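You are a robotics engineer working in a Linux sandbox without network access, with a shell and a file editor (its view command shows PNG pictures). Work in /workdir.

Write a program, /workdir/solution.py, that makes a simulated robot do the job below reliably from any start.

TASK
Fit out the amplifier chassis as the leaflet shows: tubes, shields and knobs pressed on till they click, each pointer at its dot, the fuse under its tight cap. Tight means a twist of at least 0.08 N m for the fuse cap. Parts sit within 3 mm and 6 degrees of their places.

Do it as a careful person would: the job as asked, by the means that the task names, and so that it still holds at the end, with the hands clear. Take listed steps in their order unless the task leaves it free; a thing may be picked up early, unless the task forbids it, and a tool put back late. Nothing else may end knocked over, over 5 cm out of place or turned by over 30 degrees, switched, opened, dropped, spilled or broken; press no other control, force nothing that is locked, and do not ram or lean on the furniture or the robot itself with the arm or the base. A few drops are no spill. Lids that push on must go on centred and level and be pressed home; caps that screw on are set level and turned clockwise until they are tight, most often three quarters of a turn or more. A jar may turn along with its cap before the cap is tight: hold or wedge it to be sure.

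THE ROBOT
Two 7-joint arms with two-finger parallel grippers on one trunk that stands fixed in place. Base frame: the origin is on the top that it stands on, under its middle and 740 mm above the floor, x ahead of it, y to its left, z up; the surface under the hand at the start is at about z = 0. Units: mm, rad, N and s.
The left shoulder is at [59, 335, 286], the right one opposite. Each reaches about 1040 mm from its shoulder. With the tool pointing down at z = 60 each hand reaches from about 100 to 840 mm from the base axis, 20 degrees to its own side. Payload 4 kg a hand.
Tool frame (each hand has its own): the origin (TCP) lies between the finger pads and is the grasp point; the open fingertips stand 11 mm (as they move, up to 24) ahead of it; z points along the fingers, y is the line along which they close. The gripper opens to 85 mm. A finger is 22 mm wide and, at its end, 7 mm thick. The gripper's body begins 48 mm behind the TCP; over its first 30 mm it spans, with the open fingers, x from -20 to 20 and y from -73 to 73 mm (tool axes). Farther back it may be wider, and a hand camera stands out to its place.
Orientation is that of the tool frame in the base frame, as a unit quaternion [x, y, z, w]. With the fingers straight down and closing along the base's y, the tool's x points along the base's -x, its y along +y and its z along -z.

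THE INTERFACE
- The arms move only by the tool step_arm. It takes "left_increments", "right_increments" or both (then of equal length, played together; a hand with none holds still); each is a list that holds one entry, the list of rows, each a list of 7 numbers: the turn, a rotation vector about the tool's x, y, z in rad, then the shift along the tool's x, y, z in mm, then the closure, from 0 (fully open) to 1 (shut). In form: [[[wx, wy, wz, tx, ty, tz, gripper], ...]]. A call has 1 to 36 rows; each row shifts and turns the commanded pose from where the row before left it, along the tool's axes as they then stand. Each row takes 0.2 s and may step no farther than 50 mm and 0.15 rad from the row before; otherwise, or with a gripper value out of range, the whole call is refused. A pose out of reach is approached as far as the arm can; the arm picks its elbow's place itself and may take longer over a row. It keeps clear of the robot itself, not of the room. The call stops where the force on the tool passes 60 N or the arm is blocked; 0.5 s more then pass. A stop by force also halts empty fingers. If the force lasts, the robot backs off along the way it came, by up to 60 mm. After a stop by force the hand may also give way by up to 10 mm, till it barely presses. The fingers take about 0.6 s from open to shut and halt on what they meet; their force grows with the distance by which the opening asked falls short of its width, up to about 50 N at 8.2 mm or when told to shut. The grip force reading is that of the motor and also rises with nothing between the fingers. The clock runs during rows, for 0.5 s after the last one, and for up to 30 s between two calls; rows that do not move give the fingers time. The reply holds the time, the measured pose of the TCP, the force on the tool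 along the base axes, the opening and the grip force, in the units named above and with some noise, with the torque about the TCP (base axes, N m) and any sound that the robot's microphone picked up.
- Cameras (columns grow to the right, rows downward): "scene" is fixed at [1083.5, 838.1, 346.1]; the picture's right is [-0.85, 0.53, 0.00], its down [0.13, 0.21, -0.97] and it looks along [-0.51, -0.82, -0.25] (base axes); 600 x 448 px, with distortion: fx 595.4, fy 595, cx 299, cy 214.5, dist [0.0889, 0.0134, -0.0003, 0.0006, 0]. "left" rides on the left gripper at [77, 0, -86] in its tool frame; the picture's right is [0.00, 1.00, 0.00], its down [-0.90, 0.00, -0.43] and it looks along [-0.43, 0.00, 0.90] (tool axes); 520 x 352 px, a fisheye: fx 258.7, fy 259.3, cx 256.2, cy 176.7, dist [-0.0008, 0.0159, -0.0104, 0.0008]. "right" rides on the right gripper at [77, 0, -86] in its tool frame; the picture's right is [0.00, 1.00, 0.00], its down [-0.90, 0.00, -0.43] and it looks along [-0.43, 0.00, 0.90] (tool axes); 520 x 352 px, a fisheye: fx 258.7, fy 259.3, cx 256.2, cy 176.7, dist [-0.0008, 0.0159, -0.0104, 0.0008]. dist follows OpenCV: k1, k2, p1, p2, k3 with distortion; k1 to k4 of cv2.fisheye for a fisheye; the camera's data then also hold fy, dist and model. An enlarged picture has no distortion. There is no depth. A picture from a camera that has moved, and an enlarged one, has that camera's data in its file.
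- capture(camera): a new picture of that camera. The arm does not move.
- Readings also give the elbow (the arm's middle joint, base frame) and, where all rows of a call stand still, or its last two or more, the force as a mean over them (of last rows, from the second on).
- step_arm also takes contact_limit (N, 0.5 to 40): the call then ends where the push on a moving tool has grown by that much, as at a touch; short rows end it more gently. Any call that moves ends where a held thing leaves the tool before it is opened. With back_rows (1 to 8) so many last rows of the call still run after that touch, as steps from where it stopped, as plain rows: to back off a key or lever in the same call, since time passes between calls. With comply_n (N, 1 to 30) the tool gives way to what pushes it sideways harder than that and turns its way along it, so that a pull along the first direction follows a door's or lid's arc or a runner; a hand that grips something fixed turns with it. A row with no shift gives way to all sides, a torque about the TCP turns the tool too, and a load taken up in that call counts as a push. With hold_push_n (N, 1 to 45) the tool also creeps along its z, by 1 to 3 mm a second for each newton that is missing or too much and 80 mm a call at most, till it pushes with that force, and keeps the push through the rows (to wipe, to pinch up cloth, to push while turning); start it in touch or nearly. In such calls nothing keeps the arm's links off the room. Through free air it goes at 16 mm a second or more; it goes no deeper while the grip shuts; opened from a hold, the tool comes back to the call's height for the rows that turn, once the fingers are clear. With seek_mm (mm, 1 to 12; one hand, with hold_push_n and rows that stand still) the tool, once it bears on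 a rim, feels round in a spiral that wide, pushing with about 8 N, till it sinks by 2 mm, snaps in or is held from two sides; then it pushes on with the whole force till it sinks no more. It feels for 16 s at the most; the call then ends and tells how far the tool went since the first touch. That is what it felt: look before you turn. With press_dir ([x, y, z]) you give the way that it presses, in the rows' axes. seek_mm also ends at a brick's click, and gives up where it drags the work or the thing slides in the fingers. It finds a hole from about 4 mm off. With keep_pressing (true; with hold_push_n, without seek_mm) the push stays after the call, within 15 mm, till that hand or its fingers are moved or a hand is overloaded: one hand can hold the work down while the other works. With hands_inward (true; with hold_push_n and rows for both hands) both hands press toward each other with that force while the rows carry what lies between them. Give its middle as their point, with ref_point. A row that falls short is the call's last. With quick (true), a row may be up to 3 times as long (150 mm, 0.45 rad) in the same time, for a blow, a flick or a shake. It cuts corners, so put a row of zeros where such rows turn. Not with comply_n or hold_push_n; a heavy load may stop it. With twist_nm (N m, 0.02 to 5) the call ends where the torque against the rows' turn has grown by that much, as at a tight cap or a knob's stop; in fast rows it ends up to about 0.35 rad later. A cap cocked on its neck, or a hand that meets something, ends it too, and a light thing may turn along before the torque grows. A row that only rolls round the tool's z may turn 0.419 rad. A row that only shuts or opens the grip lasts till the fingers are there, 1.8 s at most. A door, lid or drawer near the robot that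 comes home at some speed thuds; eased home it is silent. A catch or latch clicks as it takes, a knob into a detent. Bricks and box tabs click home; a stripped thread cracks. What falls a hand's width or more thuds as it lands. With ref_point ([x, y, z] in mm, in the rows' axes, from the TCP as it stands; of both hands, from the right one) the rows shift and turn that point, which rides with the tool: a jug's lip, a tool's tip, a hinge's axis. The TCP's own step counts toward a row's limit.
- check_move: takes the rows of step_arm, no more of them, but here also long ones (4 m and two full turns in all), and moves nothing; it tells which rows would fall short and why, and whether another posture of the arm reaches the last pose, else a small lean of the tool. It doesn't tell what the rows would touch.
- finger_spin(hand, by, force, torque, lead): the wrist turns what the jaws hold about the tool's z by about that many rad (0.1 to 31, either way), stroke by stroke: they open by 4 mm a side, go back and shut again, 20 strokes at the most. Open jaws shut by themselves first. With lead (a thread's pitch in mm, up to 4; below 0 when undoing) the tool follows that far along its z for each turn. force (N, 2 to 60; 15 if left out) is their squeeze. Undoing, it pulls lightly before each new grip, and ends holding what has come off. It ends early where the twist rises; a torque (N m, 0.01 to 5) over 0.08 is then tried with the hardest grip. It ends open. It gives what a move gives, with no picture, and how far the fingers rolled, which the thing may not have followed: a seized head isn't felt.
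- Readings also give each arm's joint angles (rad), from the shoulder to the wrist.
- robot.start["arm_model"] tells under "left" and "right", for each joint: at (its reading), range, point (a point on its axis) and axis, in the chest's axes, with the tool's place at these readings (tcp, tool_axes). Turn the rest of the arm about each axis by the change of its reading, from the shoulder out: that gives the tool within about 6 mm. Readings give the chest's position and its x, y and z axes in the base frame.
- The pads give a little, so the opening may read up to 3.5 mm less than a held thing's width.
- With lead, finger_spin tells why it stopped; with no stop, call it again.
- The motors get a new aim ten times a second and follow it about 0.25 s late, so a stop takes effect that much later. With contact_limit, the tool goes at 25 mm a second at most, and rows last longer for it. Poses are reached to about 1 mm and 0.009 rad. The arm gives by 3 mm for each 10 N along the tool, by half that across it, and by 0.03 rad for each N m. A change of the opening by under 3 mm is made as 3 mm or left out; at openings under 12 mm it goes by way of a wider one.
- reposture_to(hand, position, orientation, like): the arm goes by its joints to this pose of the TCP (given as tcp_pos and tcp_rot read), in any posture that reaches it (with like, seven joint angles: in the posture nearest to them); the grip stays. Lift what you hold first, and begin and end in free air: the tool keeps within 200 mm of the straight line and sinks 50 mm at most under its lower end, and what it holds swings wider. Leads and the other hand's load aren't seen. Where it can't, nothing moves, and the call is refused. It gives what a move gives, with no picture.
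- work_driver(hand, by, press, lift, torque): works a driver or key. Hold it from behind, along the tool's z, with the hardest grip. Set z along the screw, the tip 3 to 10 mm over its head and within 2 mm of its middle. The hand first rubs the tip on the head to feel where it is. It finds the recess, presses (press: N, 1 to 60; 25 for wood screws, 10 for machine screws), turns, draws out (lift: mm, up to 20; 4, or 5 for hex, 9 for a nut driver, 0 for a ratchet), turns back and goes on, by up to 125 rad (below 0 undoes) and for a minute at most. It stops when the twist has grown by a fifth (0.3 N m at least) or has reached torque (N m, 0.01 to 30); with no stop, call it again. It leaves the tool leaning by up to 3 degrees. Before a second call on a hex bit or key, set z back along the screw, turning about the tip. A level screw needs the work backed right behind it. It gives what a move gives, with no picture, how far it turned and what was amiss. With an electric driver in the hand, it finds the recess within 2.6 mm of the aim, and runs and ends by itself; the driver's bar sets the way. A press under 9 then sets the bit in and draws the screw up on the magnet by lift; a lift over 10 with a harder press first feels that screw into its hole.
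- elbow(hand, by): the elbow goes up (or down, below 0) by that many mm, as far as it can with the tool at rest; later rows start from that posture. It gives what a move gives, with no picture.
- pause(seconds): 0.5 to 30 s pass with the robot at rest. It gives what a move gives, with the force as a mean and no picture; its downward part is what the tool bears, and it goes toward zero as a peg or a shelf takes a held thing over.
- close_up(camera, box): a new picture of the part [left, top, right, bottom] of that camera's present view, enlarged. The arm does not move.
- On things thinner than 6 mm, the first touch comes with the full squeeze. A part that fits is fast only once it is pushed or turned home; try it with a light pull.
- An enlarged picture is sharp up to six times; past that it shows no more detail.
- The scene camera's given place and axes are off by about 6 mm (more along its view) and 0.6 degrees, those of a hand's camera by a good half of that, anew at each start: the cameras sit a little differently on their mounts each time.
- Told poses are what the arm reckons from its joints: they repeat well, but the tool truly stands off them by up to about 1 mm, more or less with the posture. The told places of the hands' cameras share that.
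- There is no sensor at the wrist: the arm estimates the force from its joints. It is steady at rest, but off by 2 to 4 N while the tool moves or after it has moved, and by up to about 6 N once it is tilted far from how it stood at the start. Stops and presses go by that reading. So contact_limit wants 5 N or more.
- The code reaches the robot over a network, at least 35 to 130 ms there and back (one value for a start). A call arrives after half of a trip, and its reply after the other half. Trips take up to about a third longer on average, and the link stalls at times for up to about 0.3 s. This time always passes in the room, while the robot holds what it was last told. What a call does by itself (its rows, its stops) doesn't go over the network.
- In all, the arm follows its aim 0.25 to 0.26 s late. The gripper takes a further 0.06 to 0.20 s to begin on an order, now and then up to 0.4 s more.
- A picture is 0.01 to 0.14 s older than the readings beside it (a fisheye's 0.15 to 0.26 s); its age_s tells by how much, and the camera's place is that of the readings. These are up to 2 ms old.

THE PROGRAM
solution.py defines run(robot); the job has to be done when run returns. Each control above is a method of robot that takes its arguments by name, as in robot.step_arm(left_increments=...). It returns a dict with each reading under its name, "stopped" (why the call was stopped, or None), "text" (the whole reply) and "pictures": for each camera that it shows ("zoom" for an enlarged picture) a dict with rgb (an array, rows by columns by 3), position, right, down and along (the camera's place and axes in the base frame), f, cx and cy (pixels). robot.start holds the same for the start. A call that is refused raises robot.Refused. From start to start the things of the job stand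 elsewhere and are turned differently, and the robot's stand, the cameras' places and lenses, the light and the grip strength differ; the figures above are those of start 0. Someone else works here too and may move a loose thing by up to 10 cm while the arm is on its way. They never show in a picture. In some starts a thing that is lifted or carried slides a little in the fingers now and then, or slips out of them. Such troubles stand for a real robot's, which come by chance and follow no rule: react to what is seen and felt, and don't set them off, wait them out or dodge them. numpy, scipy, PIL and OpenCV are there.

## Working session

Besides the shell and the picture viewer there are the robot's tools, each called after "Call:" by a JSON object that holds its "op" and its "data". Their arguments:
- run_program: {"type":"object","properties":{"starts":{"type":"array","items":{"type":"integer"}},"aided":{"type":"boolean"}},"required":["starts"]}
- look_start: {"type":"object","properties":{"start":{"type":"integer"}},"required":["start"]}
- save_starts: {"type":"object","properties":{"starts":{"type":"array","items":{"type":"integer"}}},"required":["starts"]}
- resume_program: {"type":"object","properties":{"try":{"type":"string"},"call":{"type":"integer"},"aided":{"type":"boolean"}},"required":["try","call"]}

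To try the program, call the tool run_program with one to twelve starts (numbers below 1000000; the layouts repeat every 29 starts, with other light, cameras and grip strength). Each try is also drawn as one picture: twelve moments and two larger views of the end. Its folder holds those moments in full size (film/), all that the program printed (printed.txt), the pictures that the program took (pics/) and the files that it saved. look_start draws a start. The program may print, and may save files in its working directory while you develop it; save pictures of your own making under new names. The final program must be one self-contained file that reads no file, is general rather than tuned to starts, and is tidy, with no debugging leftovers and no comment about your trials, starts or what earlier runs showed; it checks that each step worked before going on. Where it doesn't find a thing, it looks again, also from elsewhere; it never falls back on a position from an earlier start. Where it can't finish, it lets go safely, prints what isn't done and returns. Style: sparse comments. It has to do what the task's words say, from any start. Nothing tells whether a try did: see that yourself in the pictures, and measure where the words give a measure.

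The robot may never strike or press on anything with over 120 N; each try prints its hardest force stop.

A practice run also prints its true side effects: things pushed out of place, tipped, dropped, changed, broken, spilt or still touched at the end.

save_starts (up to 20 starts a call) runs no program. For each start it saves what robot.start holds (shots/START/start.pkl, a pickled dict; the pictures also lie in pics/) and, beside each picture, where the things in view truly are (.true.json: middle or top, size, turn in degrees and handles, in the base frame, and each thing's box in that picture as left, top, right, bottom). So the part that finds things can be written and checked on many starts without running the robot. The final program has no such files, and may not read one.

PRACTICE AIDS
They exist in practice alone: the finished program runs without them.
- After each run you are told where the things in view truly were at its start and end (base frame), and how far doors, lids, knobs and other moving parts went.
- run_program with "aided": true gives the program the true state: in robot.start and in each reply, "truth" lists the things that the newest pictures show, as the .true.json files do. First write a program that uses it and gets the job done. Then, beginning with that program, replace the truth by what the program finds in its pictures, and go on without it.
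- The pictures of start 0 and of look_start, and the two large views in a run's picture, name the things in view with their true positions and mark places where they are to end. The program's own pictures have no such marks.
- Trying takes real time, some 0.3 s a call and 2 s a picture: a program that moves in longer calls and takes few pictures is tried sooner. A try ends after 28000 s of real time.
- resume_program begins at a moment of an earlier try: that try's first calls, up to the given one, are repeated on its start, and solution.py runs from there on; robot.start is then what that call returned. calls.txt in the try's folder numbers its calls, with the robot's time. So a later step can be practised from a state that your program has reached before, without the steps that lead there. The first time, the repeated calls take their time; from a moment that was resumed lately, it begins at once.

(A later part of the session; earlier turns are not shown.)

View /workdir/v/m.png

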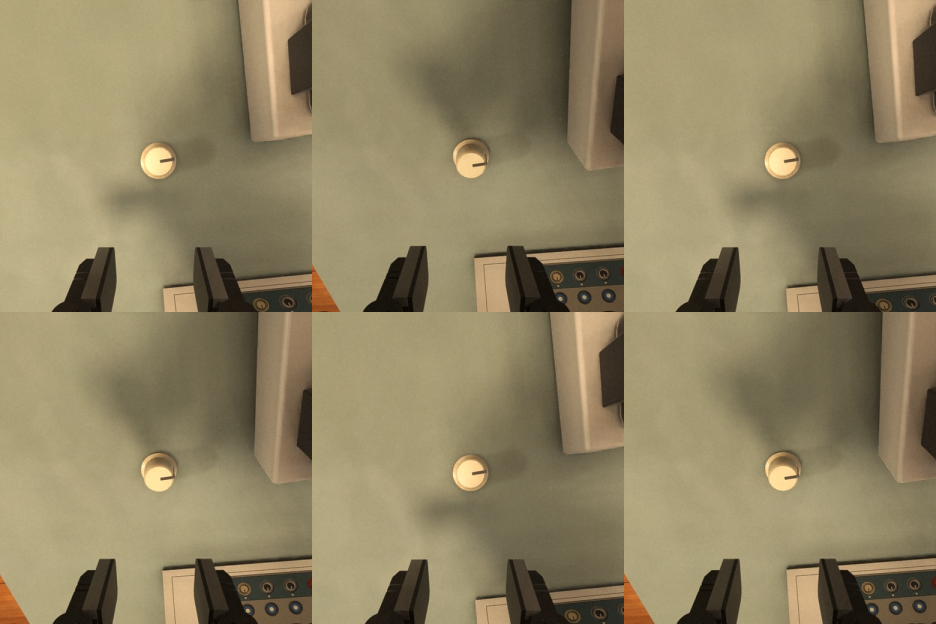

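```bash
cd /workdir && wc -l src/* && cat build.py && ls dev runs
```

```text
  147 src/10_geometry.py
  313 src/20_arm.py
  218 src/30_view.py
   75 src/40_chassis.py
  252 src/45_parts.py
  265 src/50_bench.py
  187 src/60_plan.py
  155 src/70_survey.py
  264 src/80_job.py
 1876 total
import glob,sys
src=''.join(open(f).read() for f in sorted(glob.glob('/workdir/src/*.py')))
open('/workdir/core.py','w').write(src)
for f in sys.argv[1:]: src+='\n\n'+open('/workdir/dev/'+f+'.py').read()
open('/workdir/solution.py','w').write(src.rstrip()+'\n')
dev:
hooks.py
log.py
phys.py
res.txt
resume.py
survey.py

runs:
002_start1
004_start8
005_start0
006_start0
007_start0
008_start0
009_start0
010_start0
011_start0
011_start28
012_start0
012_start1
012_start10
012_start11
012_start2
012_start3
012_start4
012_start5
012_start6
012_start7
012_start8
012_start9
013_start12
013_start13
013_start14
013_start15
013_start16
013_start17
013_start18
013_start19
013_start20
014_start21
014_start22
014_start23
014_start24
014_start25
014_start26
014_start27
014_start28
015_start0
016_start0
017_start0
018_start0
019_start0
020_start0
021_start0
022_start0
022_start23
022_start28
023_start9
024_start9
025_start9
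026_start9
027_start0
027_start1
027_start2
027_start3
028_start0
028_start1
028_start2
028_start3
028_start4
028_start5
029_start10
029_start11
029_start12
029_start3
029_start4
029_start6
029_start7
029_start8
030_start13
030_start14
030_start15
030_start16
030_start17
030_start18
030_start19
030_start20
```

```bash
cd /workdir && cat src/10_geometry* src/20_arm*
```

```text
"""Fits out the tube amplifier chassis. Lengths in mm, angles in degrees unless named rad."""
import copy
import itertools
from dataclasses import dataclass, replace
from functools import cache, cached_property, partial

import cv2
import numpy as np
from scipy import ndimage
from scipy.optimize import least_squares
from scipy.spatial.transform import Rotation

UP = np.array([0., 0., 1.])


class Trouble(Exception):
    """A step did not work out."""


class Refusal(Trouble):
    """The robot would not carry out a call."""


# ---------------------------------------------------------------- geometry

def vec(*values):
    return np.array(values, float)


def norm(v):
    return np.sqrt(np.einsum('...i,...i', v, v))


def unit(v):
    return v / np.maximum(norm(v), 1e-9)[..., None]


def wrap(angle, period=360):
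    return (angle + period / 2) % period - period / 2


def turn(axis, angle):
    return Rotation.from_rotvec(np.radians(angle)[..., None] * np.eye(3)['xyz'.index(axis)]).as_matrix()


def heading(v):
    return np.degrees(np.arctan2(v[..., 1], v[..., 0]))


def toward(angle):
    return turn('z', angle)[..., 0]


def lean(azimuth, tilt):
    """Tool axes: fingers down, leaning toward the azimuth; the camera is on top for tilt > 0."""
    return turn('z', azimuth) @ turn('y', -np.asarray(tilt)) @ np.diag([1., -1., -1.])


def grid(*axes):
    return np.stack(np.meshgrid(*axes, indexing='ij'), -1).reshape(-1, len(axes)).astype(float)


@dataclass
class Pose:
    """One frame, or a stack of them."""
    p: np.ndarray
    R: np.ndarray

    def __matmul__(self, other):
        return Pose(self.p + (self.R @ other.p[..., None])[..., 0], self.R @ other.R)

    def __getitem__(self, index):
        return Pose(self.p[index], self.R[index])

    def __add__(self, shift):
        return Pose(self.p + shift, self.R)

    def __sub__(self, shift):
        return Pose(self.p - shift, self.R)

    def inverse(self):
        back = np.swapaxes(self.R, -1, -2)
        return Pose(-(back @ self.p[..., None])[..., 0], back)

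    def apply(self, points):
        return points @ np.swapaxes(self.R, -1, -2) + self.p[..., None, :]

    def at(self, x, y, z):
        return self.p + self.R @ vec(x, y, z)

    @property
    def z(self):
        return self.R[..., 2]

    @property
    def yaw(self):
        return heading(self.R[..., 0])


def placed(x, y, yaw=0., z=0.):
    return Pose(vec(x, y, z), turn('z', yaw))


class Box:
    def __init__(self, frame, xs, ys, zs):
        low, high = np.sort(vec(xs, ys, zs)).T
        self.frame = Pose(frame.at(*(low + high) / 2), frame.R)
        self.half = (high - low) / 2

    def outside(self, local):
        return np.abs(local) - self.half[:, None]

    def distance(self, points):
        d = self.outside(self.frame.R.T @ (points - self.frame.p).reshape(-1, 3).T)
        return (np.sqrt((np.maximum(d, 0) ** 2).sum(0)) + np.minimum(d.max(0), 0)).reshape(points.shape[:-1])

    def grown(self, margin):
        bigger = copy.copy(self)
        bigger.half = self.half + margin
        return bigger

    def corners(self):
        return self.frame.apply(grid(*[(-h, h) for h in self.half]))


class Rod(Box):
    def __init__(self, frame, radius, zs):
        super().__init__(frame, (-radius, radius), (-radius, radius), zs)

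    def outside(self, local):
        return np.array([np.hypot(*local[:2]), np.abs(local[2])]) - self.half[1:, None]


def clearance(centres, radii, solids, cap=20.):
    """Least distance, up to cap, of each set of balls (..., M, 3) from the solids; the bench may be nearer."""
    height = centres[..., 2] - radii
    least = np.minimum(np.minimum(4 * (height - 1.5), height + 7), cap)
    sets = centres.reshape(-1, *centres.shape[-2:])
    low, high = sets.min(0, initial=1e9), sets.max(0, initial=-1e9)
    for solid in solids:
        extent = np.abs(solid.frame.R) @ solid.half
        near = norm(np.maximum(np.maximum(low - solid.frame.p, solid.frame.p - high) - extent, 0)) < radii + cap
        if near.any():
            least[..., near] = np.minimum(least[..., near], solid.distance(centres[..., near, :]) - radii[near])
    return least.min(-1)


# ---------------------------------------------------------------- arms

UPPER_ARM, FOREARM, HAND_LENGTH, REACH = 421., 314.4, 309.5, 728.
OPEN = 85.


def fingertip(gap):
    """How far the fingertips stand ahead of the TCP."""
    return np.sqrt(57.5 ** 2 - (gap / 2 - 5.7) ** 2) - 33


@cache
def hand_balls(gap):
    """Centres and radii of balls that cover the hand, in tool axes."""
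    h, tip = gap / 2, fingertip(gap)
    finger = [(x, h + 3.5, tip - z, 3.5) for x in (-8.3, 0, 8.3) for z in (2.7, 10, 18, 26, 34)]
    finger += [(x, h + 9, tip - z, 4.5) for x in (-4, 4) for z in (10, 20, 30)]
    finger += [(x, h + y, tip - z, 9) for x in (-10, 10) for y, z in ((8, 45), (23, 50))]
    for a in (1 / 3, 2 / 3, 1):
        finger += [(x, (1 - a) * (h + 23) + a * (50 + 0.3 * h), (1 - a) * (tip - 50) - a * (58 + 0.6 * h), 12)
                   for x in (-7, 7)]
        finger += [(x, (1 - a) * (h + 8) + a * 15, (1 - a) * (tip - 45) - a * 75, 11) for x in (-11, 11)]
    finger += [(0, 20, -85, 26), (60, 30, -155, 26)]
    balls = finger + [(x, -y, z, r) for x, y, z, r in finger]
    balls += [(0, 0, -66, 20), (82, 0, -97, 23), (52, 0, -114, 12), (60, 0, -155, 26)]
    balls += [(x, 0, -112, 30) for x in (-14, 14)] + [(0, 0, -z, 46) for z in (135, 170, 205, 240)]
    balls += [(0, 0, -275, 55), (0, 0, -HAND_LENGTH, 65)]
    balls = np.array(balls)
    return balls[:, :3], balls[:, 3]


class Arm:
    def __init__(self, rig, side):
        self.rig, self.side = rig, side
        start = rig.robot.start
        model, chest = start['arm_model'][side], vec(*start['chest position'])
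        self.zero, self.limits = vec(*model['at']), np.abs(model['range'])[:, 1]
        self.points, self.axes = model['point'] + chest, unit(np.array(model['axis']))
        self.tool = Pose(model['tcp'] + chest, Rotation.from_matrix(np.transpose(model['tool_axes'])).as_matrix())
        self.shoulder = vec(*self.points[0, :2], self.points[1, 2])
        self.aim, self.opening = self.pose, OPEN
        self.fisheye = start['pictures'][side]
        self.mount = self.pose.inverse() @ told_pose(self.fisheye)
        self.mount_error, self.bench_colour, self.shunned = np.zeros(6), None, []

    def reading(self, name):
        return np.array(self.rig.reply[f'{self.side}_{name}'], float)

    @property
    def pose(self):
        return Pose(self.reading('tcp_pos'), Rotation.from_quat(self.reading('tcp_rot')).as_matrix())

    @property
    def gap(self):
        return float(self.reading('finger_gap'))

    @property
    def camera(self):
        return self.mount @ nudge(self.mount_error)

    def azimuth(self, point):
        return heading(point - self.shoulder)

    def forward(self, q):
        """Tool pose, joint points and joint axes at the joint angles q (..., 7) in rad."""
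        frame, points, axes = Pose(np.zeros(3), np.eye(3)), [], []
        for point, axis, angle in zip(self.points, self.axes, np.moveaxis(q - self.zero, -1, 0)):
            R = Rotation.from_rotvec(angle[..., None] * axis).as_matrix()
            frame = frame @ Pose(point - R @ point, R)
            points.append(frame.at(*point))
            axes.append(frame.R @ axis)
        return frame @ self.tool, np.stack(points, -2), np.stack(axes, -2)

    def outline(self, tool):
        """Wrist, raised elbow and spare reach for tool poses."""
        wrist = tool.p - HAND_LENGTH * tool.z
        span, along = norm(wrist - self.shoulder), unit(wrist - self.shoulder)
        cos = np.clip((UPPER_ARM ** 2 + span ** 2 - FOREARM ** 2) / (2 * UPPER_ARM * span), -1, 1)[..., None]
        elbow = self.shoulder + UPPER_ARM * (cos * along + np.sqrt(1 - cos ** 2) * unit(UP - along * along[..., 2:]))
        bend = np.arccos(np.clip((unit(wrist - elbow) * tool.z).sum(-1), -1, 1))
        return wrist, elbow, np.min([REACH - span, span - 320, 300 * (self.limits[5] - 0.12 - bend), 200 * (bend - 0.25)], 0)

    def guess(self, tool):
        wrist, elbow, _ = self.outline(tool)
        upper, q = unit(elbow - self.shoulder), np.zeros(7)
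        q[0] = np.radians(self.azimuth(wrist)) * self.axes[0, 2]
        q[1] = np.arctan2(upper @ toward(self.azimuth(wrist)), upper[2])
        q[3] = max(np.arccos(np.clip(upper @ unit(wrist - elbow), -1, 1)), 0.3)
        straight, _, axes = self.forward(q)
        F = np.c_[np.cross(axes[5], axes[4]), axes[5], axes[4]]
        M = F.T @ tool.R @ straight.R.T @ F
        sign = 1 if M[0, 2] > -0.2 * abs(M[1, 2]) else -1
        q[4:] = (np.arctan2(sign * M[1, 2], sign * M[0, 2]), sign * np.arccos(np.clip(M[2, 2], -1, 1)),
                 np.arctan2(sign * M[2, 1], -sign * M[2, 0]) * np.sign(axes[6] @ axes[4]))
        return q

    def solve(self, tool, spare=0.35, near=None):
        """Joint angles for a tool pose with the elbow high and the wrist off its stops, or None."""
        wrist, _, slack = self.outline(tool)
        if slack < 0:
            return None
        q, along = self.guess(tool) if near is None else near, unit(wrist - self.shoulder)
        for swivel in (0, 20, -20, 35, -35):
            normal = Rotation.from_rotvec(np.radians(swivel) * along).apply(unit(np.cross(UP, along)))
            found = self.converge(q, tool, normal)
            if found is not None and (self.limits - np.abs(found) > [0.2, 0.1, 0.2, 0.1, 0.3, 0.1, spare]).all() \
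                    and abs(found[5]) > 0.25 and found[3] > 0.2:
                return found
        return None

    def converge(self, q, tool, normal):
        for _ in range(25):
            now, points, axes = self.forward(q)
            error = np.r_[(tool.p - now.p) / 300, Rotation.from_matrix(tool.R @ now.R.T).as_rotvec(),
                          (points[1] - points[3]) @ normal / 300]
            if norm(error) < 1e-3:
                return wrap(q, 2 * np.pi)
            J = np.r_[np.cross(axes, now.p - points).T / 300, axes.T,
                      [np.cross(axes, points[3] - points) @ normal / 300 * (np.arange(7) < 3)]]
            step = np.linalg.solve(J.T @ J + 1e-5 * np.eye(7), J.T @ error)
            q = q + step / max(1, np.abs(step).max() / 0.4)
        return None

    def room(self, tool, gap, solids, load=None, joints=None):
        """Clearance of hand, forearm and load (balls in tool axes) at the tool poses."""
        centres, radii = hand_balls(gap)
        if load is not None:
            centres, radii = np.r_[centres, load[0]], np.r_[radii, load[1]]
        wrist, elbow = joints or self.outline(tool)[:2]
        forearm = wrist[..., None, :] + np.linspace(0.15, 1, 7)[:, None] * (elbow - wrist)[..., None, :]
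        return clearance(np.concatenate([tool.apply(centres), forearm], -2), np.r_[radii, [65] * 7], solids)

    def follow(self, poses, still=0, **options):
        """Sends the aim through the poses; True if it got to the end."""
        rows, closure = [], float(np.clip(1 - self.opening / OPEN, 0, 1))
        for pose in poses:
            step = self.aim.inverse() @ pose
            rows.append([*Rotation.from_matrix(step.R).as_rotvec().tolist(), *step.p.tolist(), closure])
            self.aim = pose
        rows += [[0.] * 6 + [closure]] * still
        for first in range(0, len(rows), 36):
            reply = self.rig.call('step_arm', **{f'{self.side}_increments': [rows[first:first + 36]]}, **options)
            if reply['stopped'] or 'as far as the arm can' in reply['text']:
                self.aim = self.pose
                return False
        return True

    def move(self, goal, step=20., still=0, **options):
        start = self.aim
        swing = Rotation.from_matrix(start.R.T @ goal.R).as_rotvec()
        count = int(max(norm(goal.p - start.p) / step, norm(swing) / 0.12)) + 1
        return self.follow([Pose(start.p + a * (goal.p - start.p), start.R @ Rotation.from_rotvec(a * swing).as_matrix())
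                            for a in np.arange(1, count + 1) / count], still, **options)

    def settle(self, goal, tolerance=0.4):
        """Moves to the goal and takes up what the joints fall short."""
        self.move(goal, 15, still=1)
        for _ in range(4):
            miss = goal.p - self.pose.p
            if norm(miss[:2]) < tolerance and abs(miss[2]) < 2 * tolerance:
                break
            self.move(self.aim + 0.7 * miss.clip(-3, 3), still=1)

    def press(self, limit):
        """Presses straight down ever harder till it clicks, then eases off; True if it clicked."""
        heard, rest = len(self.rig.sounds), self.reading('contact_force')
        for _ in range(12):
            force = self.reading('contact_force') - rest
            if self.rig.clicked(heard) or force[2] > limit:
                break
            self.move(self.aim + force * [0.2, 0.2, 0] - 4.5 * UP, 2.5, still=1)
        self.move(Pose(self.pose.p, self.aim.R), 4, still=1)
        return self.rig.clicked(heard)

    def feel_for_hole(self, width):
        """Feels round on a rim; True if the load sank in, else it is lifted clear."""
        heard = len(self.rig.sounds)
        self.follow([], still=3, hold_push_n=12, seek_mm=width, press_dir=(-UP @ self.aim.R).tolist())
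        if 'sank' in self.rig.reply['text'] or self.rig.clicked(heard):
            return True
        self.aim = self.pose
        self.move(self.aim + 22 * UP, 5, still=1)
        self.reposture(self.pose, self.reading('joint angles'))
        return False

    def rise(self, height):
        """Goes straight up, as far as the reach allows."""
        steps = np.arange(1., height + 1)
        tools = Pose(self.aim.p + steps[:, None] * UP, np.tile(self.aim.R, (len(steps), 1, 1)))
        self.move(self.aim + np.cumprod(self.outline(tools)[2] > -3).sum() * UP, 12, still=1)

    def grip(self, gap):
        self.opening = gap
        self.follow([], still=1)
        return self.gap

    def room_at(self, q, solids, load):
        tool, points, _ = self.forward(q)
        return self.room(tool, round(self.gap), solids, load, (points[..., 5, :], points[..., 3, :]))

    def swing_is_clear(self, a, b, solids, load):
        q = np.linspace(a, b, int(np.abs(b - a).max() / 0.03) + 3)
        room = self.room_at(q, solids, load)
        leaving, arriving = (room[end] - 2 + 60 * np.abs(q - q[end]).max(1) for end in (0, -1))
        return (room >= np.minimum(np.minimum(leaving, arriving), 18)).all()

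    def ladder(self, foot, solids, load):
        """Postures ever higher over a posture, each shifted toward room and reach."""
        tool, rungs, gap = self.forward(foot)[0], [], round(self.gap)
        asides = np.r_[[(0, 0, 0)], *(share * toward(np.arange(0, 360, 30.)) for share in (0.4, 0.9))]
        for height in (20, 30, 40, 50, 60, 70, 80, 80):
            if tool.p[2] > 420:
                break
            tools = Pose(tool.p + height * (UP + asides), np.tile(tool.R, (len(asides), 1, 1)))
            merit = np.minimum(self.room(tools, gap, solids, load), self.outline(tools)[2]) - 3 * norm(asides)
            for index in np.argsort(-merit)[:6]:
                if (q := self.solve(tools[index], 0.2, (rungs or [foot])[-1])) is not None:
                    rungs += [q] * bool(self.room_at(q, solids, load) > 1)
                    break
            tool = tools[index if q is not None else merit.argmax()]
        return rungs

    def link(self, stops, solids, load):
        """Few clear swings from the first of the postures to the last by way of the others, or None."""
        ways, unreached = [stops[:1]], stops[1:]
        for way in ways:
            for index in reversed(range(len(unreached))):
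                if self.swing_is_clear(way[-1], unreached[index], solids, load):
                    ways.append(way + [unreached.pop(index)])
                    if ways[-1][-1] is stops[-1]:
                        return ways[-1]
        return None

    def route(self, goal, solids, load=None, detours=0):
        """Postures that lead to the goal over whatever is in the way, or None."""
        start, end = self.reading('joint angles'), self.solve(goal, 0.2)
        if end is None or self.room_at(end, solids, load) < -1:
            return None
        if self.swing_is_clear(start, end, solids, load):
            return [start, end]
        up, down = ([q, *self.ladder(q, solids, load)] for q in (start, end))
        for rungs in (up, down):
            rungs += [rungs[-1] - raised * np.eye(7)[1] for raised in (0.15, 0.35)]
        way, stops, chance = self.link(up + down[::-1], solids, load), np.array(up + down), np.random.default_rng(0)
        for spread in (0.08, 0.16, 0.3)[:detours]:
            if not way:
                others = chance.choice(stops, 120) + spread * chance.normal(size=(120, 7)) * [1, 1, 0.3, 1, 1, 1, 1]
                usable = (np.abs(others) < self.limits - 0.15).all(1) & (np.abs(others[:, [3, 5]]) > 0.25).all(1)
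                way = self.link(up + [*others[usable & (self.room_at(others, solids, load) > 4)][:50]] + down[::-1], solids, load)
        return way

    def travel(self, goal, solids, load=None, route=None):
        route = route or self.route(goal, solids, load, 3)
        if not route:
            self.shunned.append(goal)
            raise Trouble('no free way for the arm')
        for leg in zip(route, route[1:]):
            self.swing(*leg, goal if leg[1] is route[-1] else None)
        self.follow([], still=1)

    def swing(self, a, b, goal=None):
        way = self.forward(np.linspace(a, b, 21))[0]
        bulge = norm(way.p - np.linspace(way.p[0], way.p[-1], 21)).max()
        if bulge < 150 and way.p[:, 2].min() > way.p[[0, -1], 2].min() - 35:
            try:
                return self.reposture(goal or way[-1], b)
            except Refusal:
                if np.abs(b - a).max() < 0.3:
                    raise
        self.swing(a, (a + b) / 2)
        self.swing((a + b) / 2, b, goal)

    def reposture(self, goal, like):
        reply = self.rig.call('reposture_to', hand=self.side, position=goal.p.tolist(),
                              orientation=Rotation.from_matrix(goal.R).as_quat().tolist(), like=like.tolist())
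        if reply['stopped'] or norm(self.pose.p - goal.p) > 5:
            self.aim = self.pose
            raise Trouble('the arm was held up on its way')
        self.aim = goal

    def look(self, centre=None, radius=None):
        """A picture from this hand: all of it, or enlarged to a ball round the centre."""
        if centre is None:
            return View(self.rig.call('capture', camera=self.side)['pictures'][self.side], self)
        eye = self.pose @ self.camera
        rim = centre + radius * vec((1, 0, 0), (-1, 0, 0), (0, 1, 0), (0, -1, 0)) @ eye.R.T
        pixels = project(self.fisheye, eye, rim)
        size = self.fisheye['rgb'].shape[1::-1]
        low = np.clip(pixels.min(0), 0, np.subtract(size, 40))
        box = np.r_[low, np.clip(pixels.max(0), low + 40, size)]
        return View(self.rig.call('close_up', camera=self.side, box=box.round().astype(int).tolist())['pictures']['zoom'],
                    self)


class Rig:
    """The robot, its latest readings and what it has heard."""

    def __init__(self, robot):
        self.robot, self.reply, self.sounds = robot, robot.start, []
        self.arms = [Arm(self, 'left'), Arm(self, 'right')]

    def call(self, name, **arguments):
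        try:
            reply = getattr(self.robot, name)(**arguments)
        except self.robot.Refused as refusal:
            raise Refusal(f'{name} was refused: {refusal}') from None
        if 'left_tcp_pos' in reply:
            self.reply = reply
        self.sounds += [line for line in reply['text'].splitlines() if line.startswith('heard')]
        return reply

    def clicked(self, since):
        return any('snap' in sound or 'click' in sound for sound in self.sounds[since:])
```

```bash
cd /workdir && cat src/80_job*
```

```text
# ---------------------------------------------------------------- the job

@dataclass
class Step:
    """A part, its place on the chassis, and the heights of its foot on the rim, surely past it, and seated."""
    kind: Kind
    place: tuple
    touch: float
    inside: float
    seated: float
    clicks: bool = True


STEPS = [Step(kind, place, 67.5, 61, 57) for kind, place in zip((RECTIFIER, POWER, POWER), OCTALS)] \
    + [Step(PREAMP, place, 65.5, 61, 58) for place in NOVALS] + [Step(SHIELD, place, 65, 60.5, 57) for place in NOVALS] \
    + [Step(FUSE, HOLDER, 75, 68, 63, False), Step(CAP, HOLDER, 76, 0, 72, False)] \
    + [Step(kind, place, 70.5, 62, 58) for kind, place in zip((RED, BLACK, BLACK, CREAM), SHAFTS)]
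THREAD = 950.


class Fitter(Scout):
    """Takes the parts and puts them in."""

    def __init__(self, rig):
        super().__init__(rig)
        self.held = self.in_hand = self.dropped = None
        self.chassis_moved, self.turned, self.attempts = False, 0., []

    def plan(self, part, seat, thorough):
        ready = not part.tilt or part.lying and part.kind not in KNOBS
        direct = cheapest(plan_seating(arm, part, seat, self.bench.solids(part)) for arm in self.arms if ready)
        if not thorough or self.bench.in_rack(part) or direct and direct.cost < 24:
            return direct
        shift = plan_shift(self.arms, part, seat, self.bench)
        return shift if shift and (not direct or shift.cost < direct.cost + 8) else direct

    def choose(self, step):
        """The plan for the handiest part of the kind that a close look confirms."""
        def effort(part):
            plan, tried = self.plan(part, seat, False), sum(norm(part.middle - point) < 30 for point in self.attempts)
            return (plan.cost if plan else 40) + 100 * max(0.45 - part.score, 0) + 10 * tried + part.floor

        seat = self.bench.chassis @ placed(*step.place, 180, step.seated)
        for part in sorted(self.bench.of_kind(step.kind), key=effort):
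            found = self.inspect(part)
            if not found and part.score > 0.45:
                self.look_round(part.middle)
                raise Trouble(f'a {step.kind.name} is not where it was')
            if plan := found and self.plan(found, seat, True):
                return plan
        self.search()
        raise Trouble(f'no {step.kind.name} could be taken')

    def take(self, plan):
        arm, part, hold = plan.arm, plan.part, plan.hold
        grasp = part.pose @ hold.tool
        self.attempts.append(part.middle)
        self.use(arm)
        arm.grip(hold.opening)
        arm.travel(grasp + LIFT * UP, self.solids())
        self.confirm(arm, part)
        if not arm.move(grasp + 3 * UP, 10, contact_limit=12):
            arm.shunned.append(grasp)
            raise Trouble(f'the fingers met something over the {part.kind.name}')
        arm.settle(grasp)
        if not hold.width - 4.5 < arm.grip(0) < hold.opening - 5:
            raise Trouble(f'the fingers shut to {arm.gap:.1f} mm on the {part.kind.name}')
        self.bench.loose.remove(part)
        self.held, self.in_hand = plan, centred(arm.pose.inverse() @ part.pose, part.kind, hold)
        arm.rise(LIFT)
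        self.check_grip()

    def confirm(self, arm, part):
        """Makes sure that the part under the hand has not been moved."""
        view, screens = arm.look(part.middle, 70), self.bench.screens
        if view.shows(part.balls[0], screens).mean() > 0.6:
            if agreement([view], part.kind, part.pose[None], 3, screens)[0][0] < 0.35 * part.score:
                raise Trouble(f'the {part.kind.name} has been moved')

    def gripping(self):
        return self.held.arm.gap > self.held.hold.width - 4.5

    def check_grip(self):
        if not self.gripping():
            raise Trouble(f'the {self.held.part.kind.name} slipped out')

    def load(self):
        """The held part where it is believed to be."""
        return replace(self.held.part, pose=self.held.arm.pose @ self.in_hand)

    def carry(self, goal, height):
        """Brings the held part that high over the goal."""
        arm = self.held.arm
        arm.travel(goal @ self.in_hand.inverse() + height * UP, self.solids(), Part(self.held.part.kind, self.in_hand).balls)
        self.check_grip()

    def let_go(self, pose, parts):
        plan, self.held = self.held, None
        plan.arm.move(Pose(plan.arm.pose.p, plan.arm.aim.R), still=1)
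        plan.arm.grip(plan.hold.opening)
        parts.append(part := replace(plan.part, pose=pose, score=1.))
        plan.arm.rise(max(2 * part.middle[2] - part.floor + 45 - plan.arm.pose.p[2], LIFT))

    def lay_down(self, goal):
        arm, part = self.held.arm, replace(self.held.part, pose=goal)
        self.carry(goal, LIFT)
        if self.bench.in_rack(part):
            self.enter(goal, RACK_TOP, RACK_TOP - 3)
        else:
            arm.move(goal @ self.in_hand.inverse() + 10 * UP, 12)
            arm.move(arm.aim - 13 * UP, 2.5, still=1, contact_limit=7)
        self.check_grip()
        self.let_go(goal, self.bench.loose)

    def enter(self, goal, touch, inside):
        """Gets the foot of the held part past a rim at the height touch; above the height inside it feels for the hole."""
        arm = self.held.arm
        for width in (5, 7, 10):
            if arm.move(goal @ self.in_hand.inverse() + (touch - goal.p[2] + 5) * UP, 10, contact_limit=10):
                arm.settle(arm.aim)
                arm.move(arm.aim - (self.load().pose.p[2] - goal.p[2] + 3) * UP, 2.5, still=1, contact_limit=7)
            self.check_grip()
            if self.load().pose.p[2] < inside or arm.feel_for_hole(width):
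                return True
        return False

    def check_chassis(self, view):
        """Makes sure that the chassis under the hand has not been moved."""
        chassis = self.bench.chassis
        hiding = self.tall_things(chassis) + self.load().solids
        if view.shows(chassis.apply(CHASSIS_EDGES[0]) + UP, hiding).sum() > 80:
            frame, share = fit_edges(view, chassis, CHASSIS_EDGES, hiding)
            if share < 0.4 or norm(frame.p - chassis.p) > 3:
                self.chassis_moved = True
                raise Trouble('the chassis has been moved')

    def press_in(self, step):
        arm, seat, part = self.held.arm, self.held.goal, self.held.part
        self.carry(seat, rise_over(step.kind))
        view = arm.look(seat.p, 130)
        self.check_chassis(view)
        if step.kind in KNOBS:
            self.in_hand = self.in_hand @ placed(0, 0, pointer_turn([view], self.load()))
        heard = len(self.rig.sounds)
        for inside in (step.inside, 0):
            if not self.enter(seat, step.touch, inside):
                part.certainty = -1
                break
            if step.clicks and not self.rig.clicked(heard):
                arm.press(46)
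            self.check_grip()
            if self.rig.clicked(heard) if step.clicks else self.load().pose.p[2] < step.seated + 7:
                return self.let_go(seat, self.bench.fitted)
        arm.rise(rise_over(step.kind))
        raise Trouble(f'the {step.kind.name} would not go in')

    def tighten(self, cap):
        """Turns the cap clockwise about its axis, stroke by stroke, till three strokes running are stopped at once."""
        arm, hold, sweep = plan_strokes(self.arms, cap, self.bench.solids(cap))
        self.use(arm)
        arm.grip(hold.opening)
        arm.travel(cap.pose @ hold.tool + LIFT * UP, self.solids())
        stalls, most = 0, self.turned + 2 * THREAD
        while self.turned < THREAD or stalls < 3:
            if self.turned > most or stalls > 12:
                raise Trouble('the fuse cap does not get tight')
            axis = cap.pose - min(self.turned / 360, 3) * UP
            poses = [axis @ placed(0, 0, -angle) @ hold.tool for angle in np.linspace(0, sweep, int(sweep / 6) + 1)]
            if not arm.move(poses[0], 10, contact_limit=12):
                raise Trouble('the fingers met something over the fuse cap')
            arm.settle(poses[0])
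            if abs(arm.grip(hold.width - 6) - hold.width) > 4:
                self.dropped, self.turned = self.bench.fitted.pop(), 0.
                raise Trouble('the fuse cap is not on its holder')
            arm.follow(poses[1:], twist_nm=0.25 + 0.05 * stalls * (self.turned < THREAD))
            done = wrap(poses[0].yaw - arm.pose.yaw)
            self.turned, stalls = self.turned + done, stalls + 1 if done < 12 else 0
            arm.grip(hold.opening)
            arm.follow([pose for pose in poses if wrap(poses[0].yaw - pose.yaw) < done][:0:-1])
        arm.rise(LIFT)

    def free_hands(self):
        """Puts back what is held and gets the hands clear."""
        if self.held and self.gripping():
            self.lay_down(self.held.part.pose)
        if self.held:
            self.dropped, self.held = self.load(), None
        for arm in self.busy:
            if arm.opening < max(arm.gap - 2, 1):
                arm.grip(float(np.clip(arm.gap + 10, 30, OPEN)))
            if arm.pose.p[2] < 150:
                arm.rise(LIFT)

    def recover(self):
        """Frees the hands after a mishap, and looks for what has been dropped or moved."""
        self.free_hands()
        if self.chassis_moved:
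            self.bench.move_chassis(self.find_chassis())
            self.measure_chassis()
            self.chassis_moved = False
        if lost := self.dropped:
            self.bench.fallen.add(lost.kind)
            known = len(self.bench.of_kind(lost.kind))
            self.look_round(lost.middle)
            self.dropped = None
            if len(self.bench.of_kind(lost.kind)) <= known:
                self.search()

    def persist(self, action, rounds):
        """Repeats the action, with a recovery after each mishap, till it returns True."""
        mishap = None
        for _ in range(rounds):
            try:
                if mishap:
                    self.recover()
                mishap = None
                if action():
                    return
            except Trouble as trouble:
                mishap = trouble
                print(f'Trying again: {trouble}.')
        raise Trouble(mishap or 'it takes too many tries')

    def advance(self, number):
        """Brings the step with this number one move further; True once it is done."""
        step, fitted = STEPS[number], self.bench.fitted
        if len(fitted) == number:
            plan = self.choose(step)
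            self.take(plan)
            if not plan.seats:
                return self.lay_down(plan.goal)
            self.press_in(step)
        if step.kind is CAP:
            self.tighten(fitted[-1])
        return True

    def withdraw(self):
        """Leaves the hands empty and away from the work."""
        for action in [self.free_hands, self.set_down] + [partial(self.park, arm) for arm in self.busy]:
            try:
                action()
            except Trouble as trouble:
                print(f'While withdrawing: {trouble}.')

    def set_down(self):
        """Lowers a part that could not be put back onto whatever is under it."""
        if self.held:
            load = self.load()
            self.held.arm.move(self.held.arm.aim - load.floor * UP, 5, still=1, contact_limit=7)
            self.let_go(self.load().pose, self.bench.loose)


def run(robot):
    fitter, done = Fitter(Rig(robot)), 0
    try:
        fitter.persist(fitter.start, 3)
        for done in range(len(STEPS)):
            fitter.persist(partial(fitter.advance, done), 14)
        print('All parts are fitted.')
    except Trouble as trouble:
        print(f'Stopped: {trouble}. Not done: {", ".join(step.kind.name for step in STEPS[done:])}.')
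    fitter.withdraw()
```

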